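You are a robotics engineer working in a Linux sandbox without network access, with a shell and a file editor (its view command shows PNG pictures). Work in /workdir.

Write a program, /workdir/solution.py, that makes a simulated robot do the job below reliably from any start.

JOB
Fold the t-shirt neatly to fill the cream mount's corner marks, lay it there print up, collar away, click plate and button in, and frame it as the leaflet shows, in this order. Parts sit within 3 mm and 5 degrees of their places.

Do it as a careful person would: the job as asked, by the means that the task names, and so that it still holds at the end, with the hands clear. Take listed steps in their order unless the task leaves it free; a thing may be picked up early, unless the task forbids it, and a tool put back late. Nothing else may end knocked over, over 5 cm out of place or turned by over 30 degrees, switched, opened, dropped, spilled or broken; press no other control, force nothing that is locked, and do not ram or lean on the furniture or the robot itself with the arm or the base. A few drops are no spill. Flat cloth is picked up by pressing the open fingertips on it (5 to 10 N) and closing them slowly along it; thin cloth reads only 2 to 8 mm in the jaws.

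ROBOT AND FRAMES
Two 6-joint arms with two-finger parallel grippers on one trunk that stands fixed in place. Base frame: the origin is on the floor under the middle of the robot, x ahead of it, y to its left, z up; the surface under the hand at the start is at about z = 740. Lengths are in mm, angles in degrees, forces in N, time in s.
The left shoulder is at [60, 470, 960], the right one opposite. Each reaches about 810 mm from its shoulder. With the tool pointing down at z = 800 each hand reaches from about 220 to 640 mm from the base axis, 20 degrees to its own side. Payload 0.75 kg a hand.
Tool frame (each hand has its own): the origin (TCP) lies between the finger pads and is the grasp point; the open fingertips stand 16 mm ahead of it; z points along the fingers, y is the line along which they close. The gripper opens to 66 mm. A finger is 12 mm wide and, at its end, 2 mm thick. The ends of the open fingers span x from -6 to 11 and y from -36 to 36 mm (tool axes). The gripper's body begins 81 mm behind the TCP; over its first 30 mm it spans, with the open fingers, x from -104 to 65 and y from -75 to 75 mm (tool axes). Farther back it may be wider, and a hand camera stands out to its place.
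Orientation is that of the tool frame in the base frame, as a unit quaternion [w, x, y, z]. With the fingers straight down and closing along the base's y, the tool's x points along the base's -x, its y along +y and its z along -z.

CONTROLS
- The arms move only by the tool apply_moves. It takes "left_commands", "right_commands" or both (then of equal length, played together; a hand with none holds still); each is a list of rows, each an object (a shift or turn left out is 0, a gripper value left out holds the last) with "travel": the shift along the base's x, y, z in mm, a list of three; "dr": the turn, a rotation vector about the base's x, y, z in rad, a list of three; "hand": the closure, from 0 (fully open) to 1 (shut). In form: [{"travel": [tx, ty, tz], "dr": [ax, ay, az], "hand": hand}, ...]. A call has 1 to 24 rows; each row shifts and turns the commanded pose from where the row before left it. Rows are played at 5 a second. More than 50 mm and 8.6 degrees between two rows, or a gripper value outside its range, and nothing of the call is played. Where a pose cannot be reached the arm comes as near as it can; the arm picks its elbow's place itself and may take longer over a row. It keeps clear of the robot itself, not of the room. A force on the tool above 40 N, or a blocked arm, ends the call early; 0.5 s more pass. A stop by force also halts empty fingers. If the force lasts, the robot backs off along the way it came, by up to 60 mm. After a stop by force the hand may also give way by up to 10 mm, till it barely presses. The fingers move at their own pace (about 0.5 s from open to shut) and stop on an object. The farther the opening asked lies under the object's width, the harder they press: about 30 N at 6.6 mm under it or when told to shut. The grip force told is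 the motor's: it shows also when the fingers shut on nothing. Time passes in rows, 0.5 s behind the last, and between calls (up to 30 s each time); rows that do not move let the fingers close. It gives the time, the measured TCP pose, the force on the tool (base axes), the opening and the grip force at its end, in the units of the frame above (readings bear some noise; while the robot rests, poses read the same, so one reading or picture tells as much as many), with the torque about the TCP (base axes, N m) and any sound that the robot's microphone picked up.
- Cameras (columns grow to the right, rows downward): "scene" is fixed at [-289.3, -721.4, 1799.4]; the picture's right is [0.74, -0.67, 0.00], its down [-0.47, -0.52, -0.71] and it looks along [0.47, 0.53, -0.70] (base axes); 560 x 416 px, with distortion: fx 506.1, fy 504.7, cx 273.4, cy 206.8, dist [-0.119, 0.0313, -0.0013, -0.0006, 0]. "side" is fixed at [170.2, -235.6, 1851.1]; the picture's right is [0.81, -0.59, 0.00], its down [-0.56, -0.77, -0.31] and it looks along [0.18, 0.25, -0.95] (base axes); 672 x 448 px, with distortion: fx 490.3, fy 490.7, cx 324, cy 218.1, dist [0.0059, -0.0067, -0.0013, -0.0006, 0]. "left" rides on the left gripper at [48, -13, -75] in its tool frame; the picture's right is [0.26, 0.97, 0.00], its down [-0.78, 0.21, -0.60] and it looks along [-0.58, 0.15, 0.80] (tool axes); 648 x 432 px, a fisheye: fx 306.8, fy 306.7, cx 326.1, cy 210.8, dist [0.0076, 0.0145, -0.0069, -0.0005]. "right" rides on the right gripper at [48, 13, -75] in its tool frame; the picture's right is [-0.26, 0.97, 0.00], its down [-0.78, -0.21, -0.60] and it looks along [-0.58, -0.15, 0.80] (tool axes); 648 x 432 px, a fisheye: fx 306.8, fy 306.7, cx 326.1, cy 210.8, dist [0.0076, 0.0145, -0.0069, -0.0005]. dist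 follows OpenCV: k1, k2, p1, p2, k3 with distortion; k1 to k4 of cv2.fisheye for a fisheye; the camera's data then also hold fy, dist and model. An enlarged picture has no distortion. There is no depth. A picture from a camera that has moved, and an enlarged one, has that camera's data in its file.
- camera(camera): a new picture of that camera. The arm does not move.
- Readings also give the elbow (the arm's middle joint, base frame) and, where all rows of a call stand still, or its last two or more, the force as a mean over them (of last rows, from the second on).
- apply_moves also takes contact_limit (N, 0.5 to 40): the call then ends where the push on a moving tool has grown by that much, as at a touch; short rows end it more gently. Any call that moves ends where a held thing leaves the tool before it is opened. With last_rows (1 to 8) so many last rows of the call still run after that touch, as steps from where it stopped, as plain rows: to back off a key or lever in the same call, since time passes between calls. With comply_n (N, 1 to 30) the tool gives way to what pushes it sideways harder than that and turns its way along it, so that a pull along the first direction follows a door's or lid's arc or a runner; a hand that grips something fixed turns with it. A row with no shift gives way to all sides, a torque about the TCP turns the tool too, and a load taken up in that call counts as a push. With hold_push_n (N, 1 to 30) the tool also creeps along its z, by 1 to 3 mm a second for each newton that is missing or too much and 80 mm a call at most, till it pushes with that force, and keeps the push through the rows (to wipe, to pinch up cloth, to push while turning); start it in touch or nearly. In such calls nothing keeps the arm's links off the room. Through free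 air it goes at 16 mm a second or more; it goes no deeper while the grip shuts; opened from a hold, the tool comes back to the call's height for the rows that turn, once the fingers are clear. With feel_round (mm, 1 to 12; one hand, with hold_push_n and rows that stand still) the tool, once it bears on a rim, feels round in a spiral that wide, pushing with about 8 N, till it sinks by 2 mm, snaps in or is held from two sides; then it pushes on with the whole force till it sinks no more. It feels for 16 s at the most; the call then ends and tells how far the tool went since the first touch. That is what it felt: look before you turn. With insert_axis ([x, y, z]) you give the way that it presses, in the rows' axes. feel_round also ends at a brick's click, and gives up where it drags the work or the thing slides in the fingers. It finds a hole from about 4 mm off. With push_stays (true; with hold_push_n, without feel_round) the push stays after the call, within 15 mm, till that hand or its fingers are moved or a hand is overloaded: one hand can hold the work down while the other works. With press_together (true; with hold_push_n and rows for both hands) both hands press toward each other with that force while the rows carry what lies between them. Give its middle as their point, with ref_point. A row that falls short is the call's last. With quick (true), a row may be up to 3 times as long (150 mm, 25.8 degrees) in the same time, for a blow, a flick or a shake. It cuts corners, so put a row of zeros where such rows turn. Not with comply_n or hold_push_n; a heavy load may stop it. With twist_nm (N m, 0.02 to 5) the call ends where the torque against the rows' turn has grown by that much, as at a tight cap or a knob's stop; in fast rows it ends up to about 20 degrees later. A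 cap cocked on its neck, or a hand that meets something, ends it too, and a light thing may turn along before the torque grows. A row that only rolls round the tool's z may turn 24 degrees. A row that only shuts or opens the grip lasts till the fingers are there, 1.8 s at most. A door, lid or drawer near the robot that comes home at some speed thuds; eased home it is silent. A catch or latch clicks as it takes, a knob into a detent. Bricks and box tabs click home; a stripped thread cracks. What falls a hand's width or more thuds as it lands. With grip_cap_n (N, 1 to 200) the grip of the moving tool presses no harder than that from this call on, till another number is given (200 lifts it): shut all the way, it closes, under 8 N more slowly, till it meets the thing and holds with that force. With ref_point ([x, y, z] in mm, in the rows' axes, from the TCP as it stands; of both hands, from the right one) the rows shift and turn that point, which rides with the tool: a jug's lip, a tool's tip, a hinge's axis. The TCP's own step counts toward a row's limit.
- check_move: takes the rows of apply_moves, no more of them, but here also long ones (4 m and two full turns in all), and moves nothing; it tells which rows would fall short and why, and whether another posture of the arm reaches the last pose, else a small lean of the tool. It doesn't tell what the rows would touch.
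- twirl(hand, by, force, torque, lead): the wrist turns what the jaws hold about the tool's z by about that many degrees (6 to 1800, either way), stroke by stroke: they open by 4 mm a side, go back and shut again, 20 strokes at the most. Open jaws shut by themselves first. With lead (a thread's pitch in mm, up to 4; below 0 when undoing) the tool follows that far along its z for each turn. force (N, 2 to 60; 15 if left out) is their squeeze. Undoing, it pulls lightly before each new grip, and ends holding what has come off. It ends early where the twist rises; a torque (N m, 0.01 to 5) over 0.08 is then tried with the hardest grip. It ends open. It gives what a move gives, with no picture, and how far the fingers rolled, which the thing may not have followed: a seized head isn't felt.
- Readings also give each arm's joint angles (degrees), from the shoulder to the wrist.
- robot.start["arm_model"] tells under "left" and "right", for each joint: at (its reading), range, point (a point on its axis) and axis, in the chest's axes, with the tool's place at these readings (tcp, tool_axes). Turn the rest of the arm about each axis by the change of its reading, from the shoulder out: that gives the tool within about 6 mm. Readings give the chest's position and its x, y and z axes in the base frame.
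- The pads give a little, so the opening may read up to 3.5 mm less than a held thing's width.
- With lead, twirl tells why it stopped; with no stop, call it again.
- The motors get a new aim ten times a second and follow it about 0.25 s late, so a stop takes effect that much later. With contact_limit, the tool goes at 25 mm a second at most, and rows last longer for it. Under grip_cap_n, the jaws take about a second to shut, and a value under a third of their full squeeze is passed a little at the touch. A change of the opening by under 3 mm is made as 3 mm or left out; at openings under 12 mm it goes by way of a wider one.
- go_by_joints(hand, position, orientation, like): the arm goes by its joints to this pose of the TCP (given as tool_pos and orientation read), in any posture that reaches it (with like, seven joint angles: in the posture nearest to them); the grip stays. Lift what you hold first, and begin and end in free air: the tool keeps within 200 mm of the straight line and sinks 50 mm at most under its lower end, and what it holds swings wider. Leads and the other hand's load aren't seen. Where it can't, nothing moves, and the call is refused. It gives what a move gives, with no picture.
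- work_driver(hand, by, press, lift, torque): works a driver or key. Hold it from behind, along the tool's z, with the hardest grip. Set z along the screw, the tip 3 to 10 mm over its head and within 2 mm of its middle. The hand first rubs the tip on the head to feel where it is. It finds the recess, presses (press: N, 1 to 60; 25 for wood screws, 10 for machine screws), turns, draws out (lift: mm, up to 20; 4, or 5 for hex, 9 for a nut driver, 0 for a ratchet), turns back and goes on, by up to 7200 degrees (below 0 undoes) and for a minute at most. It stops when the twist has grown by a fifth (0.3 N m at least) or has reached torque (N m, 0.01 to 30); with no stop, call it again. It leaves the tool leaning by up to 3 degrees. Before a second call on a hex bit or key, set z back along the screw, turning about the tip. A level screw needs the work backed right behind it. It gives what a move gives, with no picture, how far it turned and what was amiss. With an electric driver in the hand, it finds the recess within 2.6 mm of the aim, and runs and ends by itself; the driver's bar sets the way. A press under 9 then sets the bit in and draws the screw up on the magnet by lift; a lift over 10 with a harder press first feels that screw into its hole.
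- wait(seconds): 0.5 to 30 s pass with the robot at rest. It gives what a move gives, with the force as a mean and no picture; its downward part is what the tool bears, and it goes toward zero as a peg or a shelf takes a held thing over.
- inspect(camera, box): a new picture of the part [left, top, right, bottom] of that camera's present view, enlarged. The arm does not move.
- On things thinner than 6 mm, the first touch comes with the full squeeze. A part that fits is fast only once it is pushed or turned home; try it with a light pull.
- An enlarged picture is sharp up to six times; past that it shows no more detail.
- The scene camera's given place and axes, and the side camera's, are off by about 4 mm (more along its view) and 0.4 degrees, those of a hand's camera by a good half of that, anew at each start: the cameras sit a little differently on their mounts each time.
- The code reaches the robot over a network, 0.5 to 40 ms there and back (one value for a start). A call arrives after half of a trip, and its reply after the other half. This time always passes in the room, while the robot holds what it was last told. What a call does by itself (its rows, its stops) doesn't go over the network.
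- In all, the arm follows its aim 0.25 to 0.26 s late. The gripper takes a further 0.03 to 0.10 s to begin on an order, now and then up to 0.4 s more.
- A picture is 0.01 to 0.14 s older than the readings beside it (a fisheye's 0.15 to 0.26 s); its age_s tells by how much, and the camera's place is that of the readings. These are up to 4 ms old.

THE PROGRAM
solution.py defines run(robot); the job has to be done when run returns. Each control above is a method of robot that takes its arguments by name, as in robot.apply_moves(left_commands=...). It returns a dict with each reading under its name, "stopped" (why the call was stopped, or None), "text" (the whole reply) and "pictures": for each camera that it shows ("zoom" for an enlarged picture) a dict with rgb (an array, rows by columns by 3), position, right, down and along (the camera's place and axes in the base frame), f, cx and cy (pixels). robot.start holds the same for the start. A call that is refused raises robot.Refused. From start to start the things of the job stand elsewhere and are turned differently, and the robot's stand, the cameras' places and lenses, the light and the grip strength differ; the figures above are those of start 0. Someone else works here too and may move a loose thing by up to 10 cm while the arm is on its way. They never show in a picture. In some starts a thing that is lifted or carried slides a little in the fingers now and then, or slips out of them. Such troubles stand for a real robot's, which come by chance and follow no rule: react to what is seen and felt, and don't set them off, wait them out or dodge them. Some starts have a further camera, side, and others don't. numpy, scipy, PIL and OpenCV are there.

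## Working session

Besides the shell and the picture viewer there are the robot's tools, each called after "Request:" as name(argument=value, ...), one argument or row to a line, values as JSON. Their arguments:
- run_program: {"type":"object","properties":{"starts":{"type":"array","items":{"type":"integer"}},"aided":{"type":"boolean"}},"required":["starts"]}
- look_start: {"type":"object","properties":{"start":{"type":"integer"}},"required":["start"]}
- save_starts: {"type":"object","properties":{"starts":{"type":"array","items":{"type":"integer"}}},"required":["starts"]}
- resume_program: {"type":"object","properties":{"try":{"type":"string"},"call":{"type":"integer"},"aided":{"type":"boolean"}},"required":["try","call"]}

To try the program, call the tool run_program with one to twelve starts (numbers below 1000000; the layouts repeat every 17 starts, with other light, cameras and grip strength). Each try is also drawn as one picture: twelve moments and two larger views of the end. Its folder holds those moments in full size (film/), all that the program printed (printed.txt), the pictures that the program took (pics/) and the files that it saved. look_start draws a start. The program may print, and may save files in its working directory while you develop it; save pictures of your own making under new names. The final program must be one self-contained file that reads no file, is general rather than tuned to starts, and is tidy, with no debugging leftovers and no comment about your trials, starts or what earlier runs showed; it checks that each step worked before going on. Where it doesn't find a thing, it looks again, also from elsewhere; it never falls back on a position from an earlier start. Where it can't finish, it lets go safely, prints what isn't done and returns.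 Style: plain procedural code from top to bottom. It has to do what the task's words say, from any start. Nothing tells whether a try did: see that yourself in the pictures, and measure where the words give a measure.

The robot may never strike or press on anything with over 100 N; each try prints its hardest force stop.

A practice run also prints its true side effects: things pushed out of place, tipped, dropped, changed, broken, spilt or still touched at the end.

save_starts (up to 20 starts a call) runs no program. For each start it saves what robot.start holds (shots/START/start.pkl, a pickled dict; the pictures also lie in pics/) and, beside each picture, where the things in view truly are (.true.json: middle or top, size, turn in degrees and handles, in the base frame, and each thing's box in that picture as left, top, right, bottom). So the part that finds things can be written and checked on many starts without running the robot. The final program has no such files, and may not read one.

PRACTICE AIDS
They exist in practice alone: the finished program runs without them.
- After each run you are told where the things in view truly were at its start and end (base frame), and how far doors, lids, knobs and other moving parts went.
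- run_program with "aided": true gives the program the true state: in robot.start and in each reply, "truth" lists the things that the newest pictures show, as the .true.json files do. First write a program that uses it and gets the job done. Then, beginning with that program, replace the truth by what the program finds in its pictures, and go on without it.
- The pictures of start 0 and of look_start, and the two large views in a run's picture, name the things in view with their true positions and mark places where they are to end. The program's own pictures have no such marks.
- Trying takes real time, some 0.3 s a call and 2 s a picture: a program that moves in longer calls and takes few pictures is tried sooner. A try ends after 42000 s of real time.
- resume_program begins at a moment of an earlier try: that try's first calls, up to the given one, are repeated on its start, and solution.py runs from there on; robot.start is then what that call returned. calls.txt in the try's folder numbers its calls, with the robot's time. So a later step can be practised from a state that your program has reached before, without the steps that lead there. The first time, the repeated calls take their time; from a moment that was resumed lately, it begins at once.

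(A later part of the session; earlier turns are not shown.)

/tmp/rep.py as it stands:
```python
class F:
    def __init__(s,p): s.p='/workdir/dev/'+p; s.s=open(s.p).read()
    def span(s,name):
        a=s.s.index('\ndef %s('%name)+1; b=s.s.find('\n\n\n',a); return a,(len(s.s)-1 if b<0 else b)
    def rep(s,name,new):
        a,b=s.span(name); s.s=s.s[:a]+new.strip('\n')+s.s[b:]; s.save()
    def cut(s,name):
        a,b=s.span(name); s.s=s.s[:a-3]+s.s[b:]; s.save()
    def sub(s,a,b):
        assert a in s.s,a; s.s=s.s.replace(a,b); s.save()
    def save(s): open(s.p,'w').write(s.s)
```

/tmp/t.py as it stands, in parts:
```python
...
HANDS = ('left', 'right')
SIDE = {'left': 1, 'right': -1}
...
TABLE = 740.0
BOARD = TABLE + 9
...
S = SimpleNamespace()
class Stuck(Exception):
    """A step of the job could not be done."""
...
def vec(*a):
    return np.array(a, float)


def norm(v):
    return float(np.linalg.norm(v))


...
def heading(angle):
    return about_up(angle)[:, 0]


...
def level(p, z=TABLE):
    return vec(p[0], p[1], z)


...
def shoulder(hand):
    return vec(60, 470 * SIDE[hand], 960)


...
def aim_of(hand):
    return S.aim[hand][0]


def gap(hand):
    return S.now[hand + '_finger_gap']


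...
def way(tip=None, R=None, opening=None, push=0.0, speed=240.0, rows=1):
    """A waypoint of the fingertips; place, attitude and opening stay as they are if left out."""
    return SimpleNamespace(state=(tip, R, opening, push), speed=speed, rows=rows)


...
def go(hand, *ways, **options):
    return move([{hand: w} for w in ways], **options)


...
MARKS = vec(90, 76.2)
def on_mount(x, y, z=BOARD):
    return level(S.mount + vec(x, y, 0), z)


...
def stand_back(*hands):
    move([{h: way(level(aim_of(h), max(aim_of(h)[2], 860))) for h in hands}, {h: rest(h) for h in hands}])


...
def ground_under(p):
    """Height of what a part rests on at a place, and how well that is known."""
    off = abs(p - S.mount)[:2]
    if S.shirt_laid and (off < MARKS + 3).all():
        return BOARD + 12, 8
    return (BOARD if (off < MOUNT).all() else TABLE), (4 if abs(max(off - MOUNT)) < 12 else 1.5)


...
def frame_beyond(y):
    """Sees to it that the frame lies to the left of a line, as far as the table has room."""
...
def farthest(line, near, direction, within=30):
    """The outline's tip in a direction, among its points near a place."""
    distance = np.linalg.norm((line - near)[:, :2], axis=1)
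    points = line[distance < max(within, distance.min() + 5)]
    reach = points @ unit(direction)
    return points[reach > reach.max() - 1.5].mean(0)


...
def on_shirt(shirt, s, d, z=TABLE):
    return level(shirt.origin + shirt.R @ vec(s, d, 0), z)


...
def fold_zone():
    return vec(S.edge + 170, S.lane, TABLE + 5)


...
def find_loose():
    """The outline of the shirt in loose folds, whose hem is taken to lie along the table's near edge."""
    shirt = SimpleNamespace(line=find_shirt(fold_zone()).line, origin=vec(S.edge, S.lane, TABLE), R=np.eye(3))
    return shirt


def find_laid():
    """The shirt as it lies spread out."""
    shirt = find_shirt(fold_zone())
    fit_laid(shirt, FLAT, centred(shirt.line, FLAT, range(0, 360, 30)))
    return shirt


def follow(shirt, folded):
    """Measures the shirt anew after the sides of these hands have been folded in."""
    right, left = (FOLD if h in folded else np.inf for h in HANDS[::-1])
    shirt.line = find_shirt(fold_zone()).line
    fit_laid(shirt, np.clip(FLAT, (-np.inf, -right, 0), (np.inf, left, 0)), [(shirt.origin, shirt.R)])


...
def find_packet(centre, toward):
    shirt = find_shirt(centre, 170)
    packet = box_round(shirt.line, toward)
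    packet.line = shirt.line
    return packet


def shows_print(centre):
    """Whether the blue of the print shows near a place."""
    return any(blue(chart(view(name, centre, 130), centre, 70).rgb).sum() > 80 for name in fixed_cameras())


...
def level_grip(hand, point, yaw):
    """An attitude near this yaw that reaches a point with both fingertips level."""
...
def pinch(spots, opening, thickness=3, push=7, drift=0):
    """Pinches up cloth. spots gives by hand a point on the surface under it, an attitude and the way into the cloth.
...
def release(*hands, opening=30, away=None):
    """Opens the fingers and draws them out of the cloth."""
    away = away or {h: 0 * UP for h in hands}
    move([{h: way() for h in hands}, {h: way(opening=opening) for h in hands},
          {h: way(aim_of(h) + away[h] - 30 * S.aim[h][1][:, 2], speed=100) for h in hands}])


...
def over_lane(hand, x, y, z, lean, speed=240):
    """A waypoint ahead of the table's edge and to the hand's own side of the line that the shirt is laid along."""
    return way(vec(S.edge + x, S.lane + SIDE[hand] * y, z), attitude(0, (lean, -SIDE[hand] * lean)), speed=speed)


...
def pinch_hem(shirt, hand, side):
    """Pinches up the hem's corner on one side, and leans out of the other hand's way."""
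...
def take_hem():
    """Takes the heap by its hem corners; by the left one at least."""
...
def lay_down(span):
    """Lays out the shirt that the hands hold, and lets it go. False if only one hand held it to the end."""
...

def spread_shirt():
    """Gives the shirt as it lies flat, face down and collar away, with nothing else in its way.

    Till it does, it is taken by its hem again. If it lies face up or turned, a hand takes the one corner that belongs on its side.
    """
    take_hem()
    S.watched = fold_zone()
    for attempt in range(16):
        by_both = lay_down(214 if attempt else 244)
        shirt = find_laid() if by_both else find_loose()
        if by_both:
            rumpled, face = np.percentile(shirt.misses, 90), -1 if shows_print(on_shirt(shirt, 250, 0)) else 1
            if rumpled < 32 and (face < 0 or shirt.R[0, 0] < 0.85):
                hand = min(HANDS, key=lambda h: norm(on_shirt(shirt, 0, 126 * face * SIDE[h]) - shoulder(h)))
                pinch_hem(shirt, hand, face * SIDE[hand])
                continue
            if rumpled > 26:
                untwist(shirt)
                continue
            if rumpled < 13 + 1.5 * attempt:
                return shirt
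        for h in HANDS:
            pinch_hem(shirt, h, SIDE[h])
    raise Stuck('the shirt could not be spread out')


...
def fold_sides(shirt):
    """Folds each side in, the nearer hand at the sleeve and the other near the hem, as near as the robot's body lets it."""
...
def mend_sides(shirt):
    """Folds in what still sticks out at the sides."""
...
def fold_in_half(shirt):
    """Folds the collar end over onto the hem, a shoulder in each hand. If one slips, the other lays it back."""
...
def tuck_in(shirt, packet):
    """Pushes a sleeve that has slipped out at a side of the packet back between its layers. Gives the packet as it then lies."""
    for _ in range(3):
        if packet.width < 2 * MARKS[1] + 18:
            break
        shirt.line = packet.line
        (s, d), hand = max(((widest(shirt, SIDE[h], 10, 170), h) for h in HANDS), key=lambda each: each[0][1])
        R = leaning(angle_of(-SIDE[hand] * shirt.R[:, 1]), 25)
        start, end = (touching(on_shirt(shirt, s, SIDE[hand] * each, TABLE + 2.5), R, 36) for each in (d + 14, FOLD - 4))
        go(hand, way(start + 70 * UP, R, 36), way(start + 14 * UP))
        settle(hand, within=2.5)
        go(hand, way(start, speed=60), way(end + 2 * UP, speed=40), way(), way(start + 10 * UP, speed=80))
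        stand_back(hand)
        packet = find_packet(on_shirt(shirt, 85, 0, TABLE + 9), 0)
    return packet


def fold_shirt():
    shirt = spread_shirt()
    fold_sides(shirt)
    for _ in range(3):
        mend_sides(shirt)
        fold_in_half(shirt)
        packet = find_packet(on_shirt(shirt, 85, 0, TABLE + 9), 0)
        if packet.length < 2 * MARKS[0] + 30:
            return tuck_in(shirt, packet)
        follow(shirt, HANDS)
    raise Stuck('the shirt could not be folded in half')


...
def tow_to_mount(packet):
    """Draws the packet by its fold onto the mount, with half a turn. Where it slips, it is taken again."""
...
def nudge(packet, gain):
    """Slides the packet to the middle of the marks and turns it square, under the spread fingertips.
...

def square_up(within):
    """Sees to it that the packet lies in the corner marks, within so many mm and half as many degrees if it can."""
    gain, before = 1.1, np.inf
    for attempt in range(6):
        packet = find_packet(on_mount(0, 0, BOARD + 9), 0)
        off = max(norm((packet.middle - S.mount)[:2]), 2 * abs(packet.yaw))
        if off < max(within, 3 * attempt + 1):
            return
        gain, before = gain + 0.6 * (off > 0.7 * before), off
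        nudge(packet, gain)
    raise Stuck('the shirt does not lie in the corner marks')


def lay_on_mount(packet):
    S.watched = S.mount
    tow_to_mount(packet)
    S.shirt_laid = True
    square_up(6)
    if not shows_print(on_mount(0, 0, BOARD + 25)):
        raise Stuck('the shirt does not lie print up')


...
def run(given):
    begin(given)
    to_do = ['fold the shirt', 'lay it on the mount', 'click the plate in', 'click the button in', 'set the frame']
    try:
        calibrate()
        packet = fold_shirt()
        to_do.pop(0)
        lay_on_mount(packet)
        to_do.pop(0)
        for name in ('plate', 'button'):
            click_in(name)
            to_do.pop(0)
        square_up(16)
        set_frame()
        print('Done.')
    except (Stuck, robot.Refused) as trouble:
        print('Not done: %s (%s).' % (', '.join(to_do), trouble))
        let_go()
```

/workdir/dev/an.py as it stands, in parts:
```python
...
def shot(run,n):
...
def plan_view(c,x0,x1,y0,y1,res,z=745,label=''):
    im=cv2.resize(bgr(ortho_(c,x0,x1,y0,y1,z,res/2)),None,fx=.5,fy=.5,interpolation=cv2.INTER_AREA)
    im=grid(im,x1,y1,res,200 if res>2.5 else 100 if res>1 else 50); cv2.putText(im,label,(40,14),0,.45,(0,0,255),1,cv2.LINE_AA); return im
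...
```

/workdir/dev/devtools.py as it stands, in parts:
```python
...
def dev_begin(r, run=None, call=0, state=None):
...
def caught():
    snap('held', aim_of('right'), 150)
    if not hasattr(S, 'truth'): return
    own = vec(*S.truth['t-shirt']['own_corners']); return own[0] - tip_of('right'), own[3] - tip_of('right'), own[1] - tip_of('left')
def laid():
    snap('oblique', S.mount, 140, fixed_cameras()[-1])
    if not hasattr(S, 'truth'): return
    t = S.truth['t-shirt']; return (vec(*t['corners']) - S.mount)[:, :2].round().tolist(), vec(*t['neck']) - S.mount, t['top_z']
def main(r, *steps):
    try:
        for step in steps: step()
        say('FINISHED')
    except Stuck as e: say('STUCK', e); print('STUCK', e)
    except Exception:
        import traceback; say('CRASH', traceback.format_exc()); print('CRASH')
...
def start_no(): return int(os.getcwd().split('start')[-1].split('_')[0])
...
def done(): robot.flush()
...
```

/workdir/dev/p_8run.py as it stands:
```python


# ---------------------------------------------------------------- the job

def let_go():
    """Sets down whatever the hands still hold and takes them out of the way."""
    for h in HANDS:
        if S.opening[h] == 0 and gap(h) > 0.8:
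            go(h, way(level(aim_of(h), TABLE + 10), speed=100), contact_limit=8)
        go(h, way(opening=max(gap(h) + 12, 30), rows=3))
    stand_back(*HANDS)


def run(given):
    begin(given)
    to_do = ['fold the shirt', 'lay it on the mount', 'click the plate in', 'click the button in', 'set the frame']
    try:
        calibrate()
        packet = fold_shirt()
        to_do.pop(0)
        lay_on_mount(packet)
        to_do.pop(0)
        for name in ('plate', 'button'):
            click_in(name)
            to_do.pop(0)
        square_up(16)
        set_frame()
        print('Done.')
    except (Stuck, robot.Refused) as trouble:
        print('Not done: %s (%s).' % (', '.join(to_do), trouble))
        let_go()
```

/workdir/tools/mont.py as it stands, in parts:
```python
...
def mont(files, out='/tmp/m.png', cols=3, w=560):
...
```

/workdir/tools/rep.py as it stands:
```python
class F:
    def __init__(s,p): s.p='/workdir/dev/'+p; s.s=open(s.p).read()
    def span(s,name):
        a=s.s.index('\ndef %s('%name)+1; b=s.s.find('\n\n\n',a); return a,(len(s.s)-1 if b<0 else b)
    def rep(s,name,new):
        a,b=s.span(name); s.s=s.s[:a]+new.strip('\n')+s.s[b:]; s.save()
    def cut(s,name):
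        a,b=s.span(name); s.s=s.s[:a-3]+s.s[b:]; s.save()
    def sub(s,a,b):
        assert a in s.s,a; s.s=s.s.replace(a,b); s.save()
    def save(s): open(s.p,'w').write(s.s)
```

```bash
cd /workdir; for r in 60 69 72 75; do tools/seq $r | cut -c1-150; done | sed -E 's/STOP#[0-9]+ //g; s/(P[0-9x]+ )(P[0-9x]+ )+(P[0-9x]+)$/\1\3/' | tr '\n' '|'
```

```text
374 6.4 P171x160 P168x160|375 10.9 P176x183 P166x167|376 6.8 P174x151 P174x155|377 6.3 P166x154 P168x146|378 6.1 P171x152 P182x168|379 8.9 P169x154 P172x147|380 5.3 P168x156 P169x153|381 6.1 P184x157 P177x167 P176x166 P176x166 STOP#319|382 6.5 P169x154 P170x150|383 73.3|384 7.4 P170x146 P174x147|385 6.1 P164x156 P168x152|403 6.7 P172x157 P172x154 P172x154 STOP#243|404 6.8 P167x167 P168x168|405 10.8 8.7 P175x155 P182x160|406 17.8 15.8 28.1 33.7 26.1 15.3 12.2 P171x184 P167x191|407 5.3 P168x157 P170x155|408 6.4 P172x193 P177x183|409 6.3 5.1 P169x149 P173x144 P171x144 P171x144 STOP#463|410 |411 Al 106.5 5.8 P175x165 P168x162 P169x161 P169x161 STOP#338|412 7. P176x145 P169x139|413 9.1 7.4 P157x144 P172x146|414 |500 6.5 P168x149 P168x151|501 44.5 86.1 Al 162.7 74. Al 153.4 83.5 Al 149.3 STOP#281|502 8.9 P163x166 P170x154|503 7.6 P163x147 P172x155|504 9.2 P167x164 P169x160|505 68. Al 149. 10.7 P170x158 P171x163|506 6.7 P168x135 P174x140|507 Al 158.5 59.1 Al 96.2 69.6 Al 122.7 53.3 Al 104.5|508 10.9 P164x138 P168x146 P168x146 STOP#281|509 9.7 P174x155 P172x153|510 7.5 MEND MEND P169x179 TUCK P169x179 TUCK P169x173 TUCK P169x173 P169x180|511 5.7 P171x147 P169x151|515 5.2 P180x149 P179x148|517 5.7 P168x149 P174x153|524 5.7 P167x148 P167x146|527 6.7 P169x149 P172x143|528 6.7 P169x150 P170x153|529 6.6 P162x149 P177x143|530 5.6 P172x147 P170x153 P170x153 STOP#475|531 5.7 P165x157 P170x161|532 8.9 P177x151 P171x152|533 9. P168x173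 TUCK P169x167 P168x171|534 5.7 MEND P168x145 P167x141|535 84.9 Al 116.2 38.6 46.8 Ar 146.6 45.1 Al 110.3 50.6 Ar 117.7|
```

```bash
cd /workdir; cat > /tmp/e.py <<'EOF'
exec(open('/workdir/tools/rep.py').read())
f=F('p_7fold.py')
f.rep('untwist','''
def trail(hand, point, thickness=3):
    """Hangs the shirt by one point and lays it aslant. A hem corner then sticks out, which the other hand takes."""
    other = HANDS[hand == 'left']
    say('UNTWIST', hand)
    if pinch({hand: (point, level_grip(hand, point, -27 * SIDE[hand]), -heading(63 * SIDE[hand]))}, 26, thickness):
        stations = ((200, 80, 950, 20), (150, 20, 1170, 20), (40, -75, 1160, 25, 120), (40, -75, 1130, 25, 30), (325, 125, 800, 20, 180))
        go(hand, way(level(aim_of(hand), 900)), *[over_lane(hand, *station) for station in stations])
    say('trailed', gap(hand))
    release(hand)
    stand_back(hand)
    pinch_hem(find_loose(), other, SIDE[other])


def untwist(shirt):
    """Trails a twisted shirt by the sleeve that sticks out farthest."""
    hand = max(HANDS, key=lambda h: ((shirt.line - fold_zone()) @ heading(63 * SIDE[h])).max())
    outward = heading(63 * SIDE[hand])
    trail(hand, level(farthest(shirt.line, fold_zone(), outward, np.inf) - 12 * outward))
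''')
f.rep('spread_shirt','''
def spread_shirt(span):
    """Lays out the shirt that the hands hold. Gives it as it lies flat, face down and collar away.

    Till it does, it is taken again: by both hem corners as long as that helps, else by a sleeve.
    If it lies face up or turned, one hand takes the hem corner that belongs on its side.
    """
    S.watched, before = fold_zone(), np.inf
    for attempt in range(20):
        if not lay_down(214 if attempt else span):
            before = np.inf
            pinch_both(find_loose())
            continue
        shirt = find_laid()
        rumpled, face = np.percentile(shirt.misses, 90), -1 if shows_print(on_shirt(shirt, 250, 0)) else 1
        turned = face < 0 or shirt.R[0, 0] < 0.85
        if not turned and rumpled < 12 + attempt / 2:
            return shirt
        frame_beyond(shirt.line[:, 1].max() + 30)
        if turned and rumpled < 32:
            hand = min(HANDS, key=lambda h: norm(on_shirt(shirt, 0, 126 * face * SIDE[h]) - shoulder(h)))
            say('TURNED', face, hand)
            pinch_hem(shirt, hand, face * SIDE[hand])
        elif rumpled < min(26, 0.8 * before):
            pinch_both(shirt)
        else:
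            untwist(shirt)
        before = rumpled
    raise Stuck('the shirt could not be spread out')
''')
f.sub('''def trail(hand''','''def pinch_both(shirt):
    for h in HANDS:
        pinch_hem(shirt, h, SIDE[h])


def trail(hand''')
f.rep('fold_shirt','''
def fold_up(shirt):
    """Folds the flat shirt's sides in and then its collar end onto its hem. Gives the packet."""
    fold_sides(shirt)
    for _ in range(3):
        mend_sides(shirt)
        fold_in_half(shirt)
        packet = find_packet(on_shirt(shirt, 85, 0, TABLE + 9), 0)
        if packet.length < 2 * MARKS[0] + 30:
            return tuck_in(shirt, packet)
        follow(shirt, HANDS)
    return packet
''')
f.sub("if packet.width < 2 * MARKS[1] + 18:","if not 18 < packet.width - 2 * MARKS[1] < 45:")
f.rep('square_up','''
def square_up(within):
    """Sees to it that the packet lies in the corner marks, within so many mm and half as many degrees if it can. Gives it."""
    gain, before = 1.1, np.inf
    for attempt in range(6):
        packet = find_packet(on_mount(0, 0, BOARD + 9), 0)
        say('laid', laid())
        off = max(norm((packet.middle - S.mount)[:2]), 2 * abs(packet.yaw))
        if off < max(within, 3 * attempt + 1) or not S.shirt_laid and not fills_marks(packet):
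            return packet
        gain, before = gain + 0.6 * (off > 0.7 * before), off
        nudge(packet, gain)
    raise Stuck('the shirt does not lie in the corner marks')
''')
f.rep('lay_on_mount','''
def fills_marks(packet):
    return abs(vec(packet.length, packet.width) - 2 * MARKS).max() < 24


def fold_onto_mount():
    """Folds the shirt and lays it in the corner marks. If it does not fill them, it is hung by a shoulder and folded anew."""
    take_hem()
    say('caught', caught())
    for span in (244, 214, 214):
        packet, shoulder_at = fold_up(spread_shirt(span)), vec(-50, -40, 0)
        if fills_marks(packet):
            S.watched = S.mount
            tow_to_mount(packet)
            packet, shoulder_at = square_up(6), -shoulder_at
            if fills_marks(packet) and shows_print(on_mount(0, 0, BOARD + 25)):
                S.shirt_laid = True
                return
        say('REDO')
        S.watched = fold_zone()
        trail('right', level(packet.middle + shoulder_at, ground_under(packet.middle)[0] + 8), 6)
    raise Stuck('the shirt could not be folded neatly')
''')
f=F('p_8run.py')
f.sub("['fold the shirt', 'lay it on the mount', 'click","['fold the shirt onto the mount', 'click")
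f.sub('''        packet = fold_shirt()
        to_do.pop(0)
        lay_on_mount(packet)
''','''        fold_onto_mount()
''')
EOF
python3 /tmp/e.py; tools/t /tmp/t.py; grep -n "shirt_laid" dev/*.py | cut -c1-150; grep -n -A12 "^def ground_under" dev/p_3things.py; grep -n -A14 "^def box_round" dev/p_*.py | cut -d- -f3-
```

```text
2077 lines; longest 145
dev/base.py:180:    S.clicks, S.shirt_laid, S.seen = 0, False, {}
dev/devtools.py:56:        vars(S).setdefault('clicks', 0); vars(S).setdefault('seen', {}); vars(S).setdefault('shirt_laid', False); vars(S).setdefaul
dev/p_3things.py:179:    if S.shirt_laid and (off < MARKS + 3).all():
dev/p_4parts.py:362:        if not carry_part(name, tip + level(hole - place - 41 * R[:, 0], 24 if S.shirt_laid else 10), R):
dev/p_7fold.py:387:        if off < max(within, 3 * attempt + 1) or not S.shirt_laid and not fills_marks(packet):
dev/p_7fold.py:409:                S.shirt_laid = True
176:def ground_under(p):
177-    """Height of what a part rests on at a place, and how well that is known."""
178-    off = abs(p - S.mount)[:2]
179-    if S.shirt_laid and (off < MARKS + 3).all():
180-        return BOARD + 12, 8
181-    return (BOARD if (off < MOUNT).all() else TABLE), (4 if abs(max(off - MOUNT)) < 12 else 1.5)
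182-
183-
184-def sight_button(c, line):
185-    """Pose of a button that stands on its peg, has tipped, stands on its rim or lies upside down."""
186-    normals = tangent_planes(c, line, [heading(angle) for angle in range(0, 360, 6)])
187-    ray, (ground, spread) = line.mean(0) - c['position'], ground_under(line.mean(0))
188-    fits = [fit_button(c, normals, c['position'] + ray * (ground + height - c['position'][2]) / ray[2],
dev/p_1vision.py:150:def box_round(line, toward=0.0):
    """The tightest rectangle round an outline: middle, yaw (the one nearest to toward), length and width."""
    yaw = nearest(cv2.minAreaRect(line[:, :2].astype(np.float32))[2], toward, 90)
    local = line @ about_up(yaw)
    length, width = np.ptp(local[:, :2], axis=0)
    return SimpleNamespace(middle=about_up(yaw) @ (local.min(0) + local.max(0)) / 2, yaw=yaw, length=length, width=width)


def off_box(half):
    return lambda q: (abs(q[..., :2]) - half).max(-1)


def best_match(m, mask, bands, reach, turn_step):
    """Where and how turned a pattern matches a mask best. bands gives its parts, each with what a full cover of it scores."""
    s = np.arange(-reach, reach + m.step / 2, m.step)
```

```bash
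cd /workdir; cat > /tmp/e.py <<'EOF'
exec(open('/workdir/tools/rep.py').read())
f=F('p_7fold.py')
f.sub(" or not S.shirt_laid and not fills_marks(packet):",":")
f=F('p_4parts.py')
f.sub("24 if S.shirt_laid else 10","24")
EOF
python3 /tmp/e.py; tools/t /tmp/t.py; cat > dev/redo.txt <<'EOF'
_fills = fills_marks
def fills_marks(packet):
    S.asked = getattr(S, 'asked', 0) + 1
    return _fills(packet) and S.asked != 1 + start_no() % 2
def run(r):
    if start_no() % 5 == 0: r.start['pictures'].pop('side', None)
    dev_begin(r)
    main(r, calibrate, fold_onto_mount); done()
EOF
tools/b < dev/redo.txt; sed -i "s/'STUCK','CRASH'/'STUCK','CRASH','REDO'/" tools/seq; python3 -c "print([(s,s%17) for s in (564,565,566,567,568,570,571,572,573,574,575,586)])"
```

```text
2077 lines; longest 145
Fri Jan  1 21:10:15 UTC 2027
[(564, 3), (565, 4), (566, 5), (567, 6), (568, 7), (570, 9), (571, 10), (572, 11), (573, 12), (574, 13), (575, 14), (586, 8)]
```

Request:
run_program(
  starts=[564,565,566,567,568,570,571,572,573,574,575,586],
)

```text
start 564: the program ran to its end; ended at 569 s after 281 calls; force stops 0; side effects: none; picture: runs/078_start564/film.png
truly, at the start (base frame, mm): yellow baby t-shirt middle [463.0, 123.0, 763.0], its own corners (two of the hem, then the upper outer ends) [[519.0, 74.0, 775.0], [367.0, 73.0, 742.0], [449.0, 219.0, 741.0], [538.0, 91.0, 767.0]], the middle of its top edge [529.0, 78.0, 742.0], 25% lying open; open box frame middle [540.0, 405.0, 764.0], turned -4.0 degrees; keepsake plate middle [397.0, -79.0, 749.0], turned 90.0 degrees; keepsake button middle [275.0, -336.0, 748.0], turned -88.0 degrees; peg holder middle [283.0, -202.0, 744.0], turned -90.0 degrees
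truly, at the end (base frame, mm): yellow baby t-shirt middle [447.0, -194.0, 764.0], its own corners (two of the hem, then the upper outer ends) [[546.0, -201.0, 764.0], [529.0, -242.0, 770.0], [445.0, -173.0, 768.0], [462.0, -138.0, 753.0]], the middle of its top edge [516.0, -188.0, 771.0], 25% lying open; open box frame middle [540.0, 405.0, 764.0], turned -4.0 degrees; keepsake plate middle [420.0, -451.0, 748.0], turned 3.0 degrees; keepsake button middle [275.0, -336.0, 748.0], turned -88.0 degrees

start 565: the program ran to its end; ended at 1248 s after 606 calls; force stops 0; side effects: baby tee is still touched; picture: runs/078_start565/film.png
truly, at the start (base frame, mm): yellow baby t-shirt middle [513.0, -127.0, 763.0], its own corners (two of the hem, then the upper outer ends) [[569.0, -176.0, 775.0], [417.0, -177.0, 742.0], [499.0, -31.0, 741.0], [588.0, -159.0, 767.0]], the middle of its top edge [579.0, -172.0, 742.0], 25% lying open; open box frame middle [529.0, 120.0, 764.0], turned 92.0 degrees; keepsake plate middle [474.0, -260.0, 748.0], turned -100.0 degrees; keepsake button middle [317.0, -188.0, 748.0], turned -140.0 degrees; peg holder middle [333.0, -452.0, 744.0], turned -90.0 degrees
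truly, at the end (base frame, mm): yellow baby t-shirt middle [495.0, 26.0, 756.0], its own corners (two of the hem, then the upper outer ends) [[372.0, -32.0, 742.0], [353.0, 1.0, 745.0], [577.0, 24.0, 762.0], [459.0, 84.0, 741.0]], the middle of its top edge [643.0, 19.0, 742.0], 47% lying open; open box frame middle [483.0, 276.0, 764.0], turned 91.0 degrees; keepsake plate middle [470.0, -700.0, 748.0], turned 151.0 degrees; keepsake button middle [550.0, -626.0, 749.0], turned 155.0 degrees; peg holder middle [333.0, -452.0, 744.0], turned -90.0 degrees
STUCK the shirt could not be spread out

start 566: the program ran to its end; ended at 2030 s after 990 calls; force stops 0; side effects: none; picture: runs/078_start566/film.png
truly, at the start (base frame, mm): yellow baby t-shirt middle [470.0, -33.0, 763.0], its own corners (two of the hem, then the upper outer ends) [[535.0, -68.0, 774.0], [391.0, -110.0, 752.0], [435.0, 62.0, 741.0], [553.0, -45.0, 767.0]], the middle of its top edge [545.0, -64.0, 742.0], 26% lying open; open box frame middle [450.0, 295.0, 764.0], turned 5.0 degrees; keepsake plate middle [409.0, -146.0, 747.0], turned -103.0 degrees; keepsake button middle [318.0, -327.0, 748.0], turned 86.0 degrees; peg holder middle [283.0, -302.0, 744.0], turned -90.0 degrees; leaflet middle [706.0, 1.0, 873.0], turned -92.0 degrees
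truly, at the end (base frame, mm): yellow baby t-shirt middle [452.0, -292.0, 763.0], its own corners (two of the hem, then the upper outer ends) [[520.0, -254.0, 757.0], [533.0, -300.0, 762.0], [453.0, -257.0, 769.0], [457.0, -240.0, 762.0]], the middle of its top edge [535.0, -299.0, 765.0], 25% lying open; open box frame middle [425.0, 335.0, 764.0], turned -90.0 degrees; keepsake plate middle [419.0, -555.0, 748.0], turned 167.0 degrees; keepsake button middle [501.0, -479.0, 749.0], turned -112.0 degrees

start 567: the program ran to its end; ended at 801 s after 389 calls; force stops 0; side effects: none; picture: runs/078_start567/film.png
truly, at the start (base frame, mm): yellow baby t-shirt middle [481.0, -27.0, 763.0], its own corners (two of the hem, then the upper outer ends) [[542.0, -68.0, 775.0], [392.0, -89.0, 742.0], [454.0, 67.0, 741.0], [559.0, -48.0, 767.0]], the middle of its top edge [552.0, -63.0, 742.0], 25% lying open; open box frame middle [407.0, 307.0, 764.0], turned 6.0 degrees; keepsake plate middle [336.0, -92.0, 748.0], turned -62.0 degrees; keepsake button middle [340.0, -168.0, 748.0], turned 50.0 degrees; peg holder middle [283.0, -303.0, 744.0], turned -90.0 degrees; leaflet middle [706.0, -6.0, 873.0], turned -88.0 degrees
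truly, at the end (base frame, mm): yellow baby t-shirt middle [452.0, -294.0, 763.0], its own corners (two of the hem, then the upper outer ends) [[540.0, -284.0, 758.0], [519.0, -359.0, 757.0], [465.0, -324.0, 759.0], [432.0, -235.0, 759.0]], the middle of its top edge [531.0, -289.0, 758.0], 28% lying open; open box frame middle [430.0, 333.0, 764.0], turned 90.0 degrees; keepsake plate middle [420.0, -551.0, 748.0], turned 167.0 degrees; keepsake button middle [501.0, -477.0, 749.0], turned 1.0 degrees

start 568: the program ran to its end; ended at 1147 s after 541 calls; force stops 0; side effects: baby tee is still touched; picture: runs/078_start568/film.png
truly, at the start (base frame, mm): yellow baby t-shirt middle [507.0, -26.0, 763.0], its own corners (two of the hem, then the upper outer ends) [[551.0, -85.0, 775.0], [403.0, -55.0, 742.0], [513.0, 71.0, 741.0], [574.0, -72.0, 767.0]], the middle of its top edge [562.0, -84.0, 742.0], 25% lying open; open box frame middle [484.0, 311.0, 764.0], turned -67.0 degrees; keepsake plate middle [329.0, -140.0, 748.0], turned -120.0 degrees; keepsake button middle [292.0, -430.0, 748.0], turned 155.0 degrees; peg holder middle [283.0, -302.0, 744.0], turned -90.0 degrees
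truly, at the end (base frame, mm): yellow baby t-shirt middle [456.0, -30.0, 756.0], its own corners (two of the hem, then the upper outer ends) [[400.0, -60.0, 745.0], [288.0, 42.0, 755.0], [385.0, 39.0, 745.0], [574.0, -133.0, 751.0]], the middle of its top edge [529.0, -85.0, 742.0], 41% lying open; open box frame middle [425.0, 332.0, 764.0], turned -91.0 degrees; keepsake plate middle [421.0, -555.0, 748.0], turned 167.0 degrees; keepsake button middle [292.0, -430.0, 748.0], turned 155.0 degrees; peg holder middle [283.0, -302.0, 744.0], turned -90.0 degrees
STUCK the shirt could not be spread out

start 570: the program ran to its end; ended at 1226 s after 592 calls; force stops 0; side effects: baby tee is still touched; picture: runs/078_start570/film.png
truly, at the start (base frame, mm): yellow baby t-shirt middle [558.0, 34.0, 763.0], its own corners (two of the hem, then the upper outer ends) [[622.0, -2.0, 775.0], [474.0, -34.0, 742.0], [525.0, 126.0, 741.0], [638.0, 18.0, 767.0]], the middle of its top edge [632.0, 3.0, 742.0], 25% lying open; open box frame middle [482.0, 337.0, 764.0], turned 70.0 degrees; keepsake plate middle [387.0, -53.0, 748.0], turned -170.0 degrees; keepsake button middle [286.0, -380.0, 748.0], turned -54.0 degrees; peg holder middle [333.0, -252.0, 744.0], turned -90.0 degrees
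truly, at the end (base frame, mm): yellow baby t-shirt middle [483.0, 21.0, 756.0], its own corners (two of the hem, then the upper outer ends) [[351.0, -88.0, 754.0], [448.0, 4.0, 742.0], [583.0, 132.0, 741.0], [358.0, 4.0, 743.0]], the middle of its top edge [523.0, 113.0, 761.0], 38% lying open; open box frame middle [474.0, 384.0, 764.0], turned 90.0 degrees; keepsake plate middle [472.0, -504.0, 748.0], turned 175.0 degrees; keepsake button middle [286.0, -380.0, 748.0], turned -54.0 degrees; peg holder middle [333.0, -252.0, 744.0], turned -90.0 degrees
STUCK the shirt could not be spread out

start 571: the program ran to its end; ended at 1266 s after 603 calls; force stops 0; side effects: baby tee is still touched; picture: runs/078_start571/film.png
truly, at the start (base frame, mm): yellow baby t-shirt middle [513.0, 73.0, 763.0], its own corners (two of the hem, then the upper outer ends) [[569.0, 24.0, 775.0], [417.0, 23.0, 742.0], [499.0, 169.0, 741.0], [588.0, 41.0, 767.0]], the middle of its top edge [579.0, 28.0, 742.0], 25% lying open; open box frame middle [546.0, 341.0, 764.0], turned -75.0 degrees; keepsake plate middle [371.0, -115.0, 748.0], turned 132.0 degrees; keepsake button middle [515.0, -98.0, 748.0], turned 111.0 degrees; peg holder middle [333.0, -252.0, 744.0], turned -90.0 degrees
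truly, at the end (base frame, mm): yellow baby t-shirt middle [448.0, -8.0, 754.0], its own corners (two of the hem, then the upper outer ends) [[463.0, 53.0, 742.0], [317.0, -49.0, 741.0], [351.0, -90.0, 745.0], [621.0, 120.0, 745.0]], the middle of its top edge [530.0, -30.0, 743.0], 48% lying open; open box frame middle [479.0, 362.0, 764.0], turned -90.0 degrees; keepsake plate middle [468.0, -503.0, 748.0], turned -4.0 degrees; keepsake button middle [552.0, -429.0, 749.0], turned 77.0 degrees; peg holder middle [333.0, -252.0, 744.0], turned -90.0 degrees
STUCK the shirt could not be spread out

start 572: the program ran to its end; ended at 622 s after 329 calls; force stops 0; side effects: none; picture: runs/078_start572/film.png
truly, at the start (base frame, mm): yellow baby t-shirt middle [513.0, 73.0, 763.0], its own corners (two of the hem, then the upper outer ends) [[569.0, 24.0, 775.0], [417.0, 23.0, 742.0], [499.0, 169.0, 741.0], [588.0, 41.0, 767.0]], the middle of its top edge [579.0, 28.0, 742.0], 25% lying open; open box frame middle [545.0, 365.0, 764.0], turned 120.0 degrees; keepsake plate middle [546.0, -116.0, 748.0], turned 103.0 degrees; keepsake button middle [344.0, -137.0, 748.0], turned 35.0 degrees; peg holder middle [333.0, -252.0, 744.0], turned -90.0 degrees
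truly, at the end (base frame, mm): yellow baby t-shirt middle [499.0, -246.0, 765.0], its own corners (two of the hem, then the upper outer ends) [[595.0, -217.0, 762.0], [583.0, -280.0, 762.0], [509.0, -274.0, 762.0], [508.0, -221.0, 763.0]], the middle of its top edge [576.0, -246.0, 764.0], 27% lying open; open box frame middle [543.0, 370.0, 764.0], turned 119.0 degrees; keepsake plate middle [470.0, -503.0, 748.0], turned -5.0 degrees; keepsake button middle [553.0, -428.0, 749.0], turned -9.0 degrees

start 573: the program ran to its end; ended at 568 s after 293 calls; force stops 0; side effects: none; picture: runs/078_start573/film.png
truly, at the start (base frame, mm): yellow baby t-shirt middle [463.0, 123.0, 763.0], its own corners (two of the hem, then the upper outer ends) [[519.0, 74.0, 775.0], [367.0, 72.0, 742.0], [449.0, 218.0, 741.0], [538.0, 91.0, 767.0]], the middle of its top edge [529.0, 78.0, 742.0], 25% lying open; open box frame middle [491.0, 405.0, 764.0], turned 97.0 degrees; keepsake plate middle [543.0, -59.0, 748.0], turned 2.0 degrees; keepsake button middle [302.0, -327.0, 748.0], turned -3.0 degrees; peg holder middle [283.0, -203.0, 744.0], turned -90.0 degrees
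truly, at the end (base frame, mm): yellow baby t-shirt middle [451.0, -193.0, 762.0], its own corners (two of the hem, then the upper outer ends) [[538.0, -183.0, 760.0], [532.0, -222.0, 762.0], [461.0, -216.0, 762.0], [464.0, -155.0, 758.0]], the middle of its top edge [530.0, -191.0, 765.0], 25% lying open; open box frame middle [491.0, 405.0, 764.0], turned 97.0 degrees; keepsake plate middle [420.0, -453.0, 748.0], turned 3.0 degrees; keepsake button middle [302.0, -327.0, 748.0], turned -3.0 degrees

start 574: the program ran to its end; ended at 675 s after 342 calls; force stops 0; side effects: none; picture: runs/078_start574/film.png
truly, at the start (base frame, mm): yellow baby t-shirt middle [463.0, 23.0, 763.0], its own corners (two of the hem, then the upper outer ends) [[519.0, -26.0, 775.0], [367.0, -28.0, 742.0], [449.0, 118.0, 741.0], [538.0, -9.0, 767.0]], the middle of its top edge [529.0, -22.0, 742.0], 25% lying open; open box frame middle [461.0, 260.0, 764.0], turned -87.0 degrees; keepsake plate middle [362.0, -185.0, 748.0], turned -11.0 degrees; keepsake button middle [306.0, -74.0, 748.0], turned -168.0 degrees; peg holder middle [283.0, -303.0, 744.0], turned -90.0 degrees
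truly, at the end (base frame, mm): yellow baby t-shirt middle [450.0, -296.0, 762.0], its own corners (two of the hem, then the upper outer ends) [[543.0, -278.0, 759.0], [533.0, -302.0, 764.0], [443.0, -275.0, 763.0], [451.0, -224.0, 750.0]], the middle of its top edge [529.0, -295.0, 770.0], 27% lying open; open box frame middle [428.0, 331.0, 764.0], turned -90.0 degrees; keepsake plate middle [418.0, -551.0, 748.0], turned -14.0 degrees; keepsake button middle [500.0, -477.0, 749.0], turned 43.0 degrees

start 575: the program ran to its end; ended at 2156 s after 1101 calls; force stops 0; side effects: none; picture: runs/078_start575/film.png
truly, at the start (base frame, mm): yellow baby t-shirt middle [555.0, -116.0, 763.0], its own corners (two of the hem, then the upper outer ends) [[609.0, -166.0, 775.0], [458.0, -164.0, 742.0], [543.0, -19.0, 741.0], [629.0, -149.0, 767.0]], the middle of its top edge [620.0, -163.0, 742.0], 25% lying open; open box frame middle [553.0, 200.0, 764.0], turned -2.0 degrees; keepsake plate middle [393.0, -148.0, 748.0], turned 61.0 degrees; keepsake button middle [359.0, -270.0, 748.0], turned 39.0 degrees; peg holder middle [383.0, -403.0, 744.0], turned -90.0 degrees
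truly, at the end (base frame, mm): yellow baby t-shirt middle [549.0, -411.0, 762.0], its own corners (two of the hem, then the upper outer ends) [[630.0, -400.0, 757.0], [632.0, -434.0, 767.0], [538.0, -476.0, 765.0], [538.0, -369.0, 761.0]], the middle of its top edge [624.0, -405.0, 773.0], 26% lying open; open box frame middle [529.0, 339.0, 764.0], turned -92.0 degrees; keepsake plate middle [518.0, -655.0, 748.0], turned -22.0 degrees; keepsake button middle [599.0, -577.0, 749.0], turned -5.0 degrees

start 586: the program ran to its end; ended at 746 s after 401 calls; force stops 0; side effects: none; picture: runs/078_start586/film.png
truly, at the start (base frame, mm): yellow baby t-shirt middle [471.0, -216.0, 763.0], its own corners (two of the hem, then the upper outer ends) [[535.0, -253.0, 774.0], [386.0, -289.0, 745.0], [438.0, -122.0, 741.0], [553.0, -231.0, 767.0]], the middle of its top edge [545.0, -250.0, 742.0], 26% lying open; open box frame middle [428.0, 134.0, 764.0], turned 101.0 degrees; keepsake plate middle [401.0, -323.0, 748.0], turned 39.0 degrees; keepsake button middle [318.0, -117.0, 748.0], turned 48.0 degrees; peg holder middle [283.0, -503.0, 744.0], turned -90.0 degrees; leaflet middle [739.0, -115.0, 873.0], turned -96.0 degrees
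truly, at the end (base frame, mm): yellow baby t-shirt middle [452.0, -492.0, 763.0], its own corners (two of the hem, then the upper outer ends) [[527.0, -474.0, 762.0], [514.0, -496.0, 765.0], [451.0, -539.0, 758.0], [452.0, -452.0, 757.0]], the middle of its top edge [531.0, -505.0, 760.0], 25% lying open; open box frame middle [430.0, 230.0, 764.0], turned 90.0 degrees; keepsake plate middle [421.0, -752.0, 748.0], turned -38.0 degrees; keepsake button middle [503.0, -679.0, 749.0], turned -31.0 degrees; peg holder middle [283.0, -503.0, 744.0], turned -90.0 degrees
```

```bash
cd /workdir; tools/t; tools/seq 78 | sed -E 's/STOP#[0-9]+ //g; s/(P[0-9x]+ )(P[0-9x]+ )+(P[0-9x]+)/\1\3/g; s/\.[0-9]? / /g'
```

```text
2077 lines; longest 145
564 5 P168x160 REDO Ur Al 59 Ur Al 76 Ur Al 11 P174x149 P183x160
565 7 P168x163 P165x164 REDO Ur Al 90 Ur Al 74 Ur Al 75 Ul Ar 97 Ul Ar 82 Ul Ar 92 Ul Ar 80 Ul Ar 84 Ul Ar 85 Ul Ar 49 Ul STUCK
566 9 P173x159 REDO Ur Al 85 Ur Al 94 Ur Al 72 Ur Al 72 Ur Al 15 T-1r Ar 21 20 Ur Al 55 Ur Al 8 MEND P170x187 TUCK P173x178 TUCK P173x177 TUCK P173x176 P171x194 REDO Ur Al Ar 65 Ur Al 44 Ul Ar 85 Ul Ar 36 Ur Al 20 23 Ur Al 7 P164x149 P170x157
567 7 P168x155 P168x153 REDO Ur Al 17 T-1r Ar 35 Ur Al 21 19 Ul Ar 12 P167x176 TUCK P168x166 P166x170
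568 6 P169x165 REDO Ur Al 53 Ur Al 32 Ul Ar 43 Ur Al 27 T1l Al 84 Ur Al 89 Ur Al 111 Ur Al 61 Ur Al 15 T-1l Al 28 Ur STUCK
570 74 Ur Al 38 Ur Al 18 16 Ur Al 26 Ur Al 28 Ur Al 28 Ul Ar 132 Ul Ar 32 Ul Ar 38 Ul Ar 37 Ul STUCK
571 7 P165x156 P168x155 REDO Ur Al 52 Ul Ar 32 Ur Al 94 Ur Al 49 Ur Al 53 Ur Al 48 Ul Ar 124 Ul Ar 45 Ul Ar Ar Ar 92 Ul STUCK
572 6 P167x171 TUCK P168x163 REDO Ur Al Al 109 Ur Al 67 Ur Al 12 P164x160 P168x156
573 5 P165x146 P169x160 REDO Ur Al 51 Ul Ar 16 8 P168x154 P174x156
574 4 P177x146 REDO Ur Al 101 Ur Al 13 T-1l Al 10 P171x159 P178x160
575 7 MEND P188x191 TUCK P196x178 TUCK P195x178 TUCK P195x178 REDO Ur Al 12 T-1r Ar Ar 25 T-1r Al Ar 30 T-1r Ar 52 Ul Ar 24 22 Ul Ar 10 MEND MEND P164x221 REDO Ur Al 46 Ul Ar 37 Ul Ar 67 Ul Ar Ar 65 Ul Ar 27 Ul Ar 35 Ul Ar 24 17 P253x148 P166x187 TUCK P167x173 TUCK P168x170 P173x167
586 7 P167x158 REDO Ur Al 6 T-1r Ar Al 23 T-1r Ar 27 Ur Al 11 P165x144 P166x158
```

```bash
cd /workdir; cat > /tmp/a.py <<'EOF'
exec(open('/workdir/dev/an.py').read())
ims=[]
for s,a,b in (('565',4,16),('571',4,16),('568',13,25),('570',0,12)):
    run='078_start'+s
    ns=sorted(before(run,'flat')+before(run,'kite'))[a:b]
    for n in ns:
        c=shot(run,n); ims.append(plan_view(c,S.edge-50,S.edge+400,S.lane-220,S.lane+220,3.1,745,'%s %d'%(s,n)))
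mont(ims,cols=12,w=ims[0].shape[1])
EOF
python3 /tmp/a.py
```

```text
(no output)
```

View /tmp/m.png

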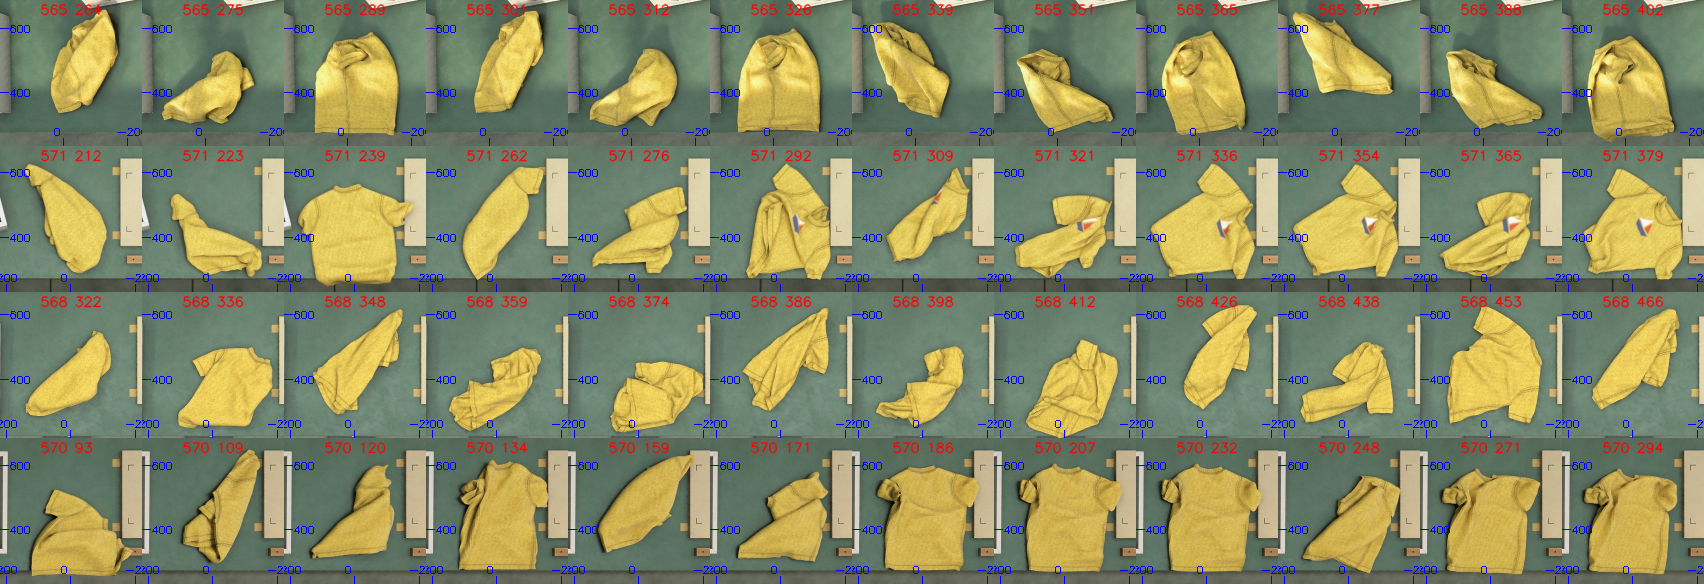

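```bash
cd /workdir; cat > /tmp/a.py <<'EOF'
import glob,re,os
o=[]
for d in sorted(glob.glob('/workdir/runs/0[67]*_start*')):
    f=d+'/log.txt'
    if not os.path.exists(f) or os.path.basename(d)[:3] in ('065','077'): continue
    if os.path.basename(d)[:3]=='076' and int(d[-3:])<550: continue
    L=[l for l in open(f) if not l.startswith('#')]
    sc=[l for l in L if l.startswith('scoop')]
    if not sc: continue
    i=L.index(sc[-1]); nx=[l for l in L[i:] if l.startswith(('flat','ALONE'))]
    if not nx: continue
    r='ALONE' if nx[0][0]=='A' else re.findall(r'-?\d+\.?\d*',nx[0])[6]
    v=[re.findall(r'-?\d+\.?\d*',l) for l in sc]
    o.append('%s L%d %s z%s -> %s'%(d[-3:],int(d[-3:])%17,' '.join('%s:%s'%(x[0],x[-1]) for x in v),v[-1][3],r))
bad=[x for x in o if x.endswith('ALONE') or float(x.split()[-1])>13]
print('\n'.join(bad)); print(' | '.join(x.split(' ->')[0][4:] for x in o if x not in bad))
EOF
python3 /tmp/a.py; cat > /tmp/a.py <<'EOF'
exec(open('/workdir/dev/an.py').read())
ims=[]
for run in ('060_start383','072_start505','078_start570','069_start406','072_start502','075_start528'):
    for pat in ('findheap','held'):
        fs=sorted(glob.glob(f'/workdir/runs/{run}/v_*_{pat}.png'))
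        if fs: ims.append(cv2.resize(cv2.imread(fs[-1]),(290,260),interpolation=cv2.INTER_AREA))
        else: ims.append(np.zeros((260,290,3),np.uint8))
    c=shot(run,before(run,'flat')[0]); ims.append(cv2.resize(plan_view(c,S.edge-50,S.edge+400,S.lane-250,S.lane+250,1.7,745,run),(290,260)))
mont(ims,cols=6,w=290)
EOF
python3 /tmp/a.py
```

```text
383 L9 0:4.5 -0.8:3.4 z7.6 -> 73.3
406 L15 0:2.0 z-1.5 -> 17.8
411 L3 0:4.0 -0.8:3.4 -1.6:0.0 z6.3 -> ALONE
501 L8 0:0.0 1:0.0 2:1.9 z0.9 -> 44.5
505 L12 0:2.7 z-1. -> 68.
507 L14 0:0.0 1:1.4 z3.3 -> ALONE
535 L8 0:0.0 1.0:3.6 0.19999999999999996:0.0 1.2:2.0 z-1.9 -> 84.9
558 L14 0:1.9 z13.1 -> ALONE
570 L9 0:3.5 -0.8:2.7 z2. -> 74.9
L0 0:2.8 z2.5 | L1 0:4.6 -0.8:3.4 z5.1 | L2 0:2.2 z4.8 | L3 0:2.9 z1. | L4 0:2.7 z-1.5 | L5 0:2.1 z6.2 | L6 0:1.9 z6.2 | L7 0:1.9 z2.8 | L8 0:2.1 z3. | L10 0:2.0 z1.5 | L11 0:2.7 z7.6 | L12 0:2.8 z5.3 | L13 0:1.9 z-0.4 | L14 0:3.4 -0.8:1.7 z9.3 | L16 0:2.6 z5. | L0 0:1.9 z3.8 | L1 0:1.9 z8.2 | L4 0:2.0 z0.4 | L5 0:2.2 z3.2 | L7 0:2.1 z6.4 | L9 0:2.8 z9.3 | L10 0:2.1 z9. | L11 0:2.5 z6.5 | L13 0:1.6 z0.4 | L15 0:2.1 z4.1 | L16 0:2.8 z8.6 | L0 0:0.0 1:1.7 z1.8 | L1 0:3.4 -0.8:4.0 -1.6:2.2 z-1.1 | L5 0:2.9 z3.2 | L7 0:2.6 z3.6 | L14 0:2.9 z6.2 | L0 0:2.2 z4.5 | L1 0:2.7 z7. | L2 0:2.4 z5.2 | L3 0:2.0 z1.6 | L4 0:2.8 z4.6 | L5 0:2.4 z4.2 | L6 0:2.7 z-0.4 | L7 0:2.7 z-0.3 | L8 0:0.0 1.0:2.1 z3.1 | L8 0:2.0 z0.3 | L3 0:1.9 z0.8 | L4 0:2.2 z4.1 | L5 0:2.2 z4.8 | L6 0:2.0 z5.8 | L7 0:3.6 -0.8:2.8 z2. | L10 0:2.6 z2. | L11 0:2.0 z0.3 | L12 0:2.0 z1.8 | L13 0:2.2 z5. | L14 0:1.9 z5.3 | L8 0:2.0 z4.
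```

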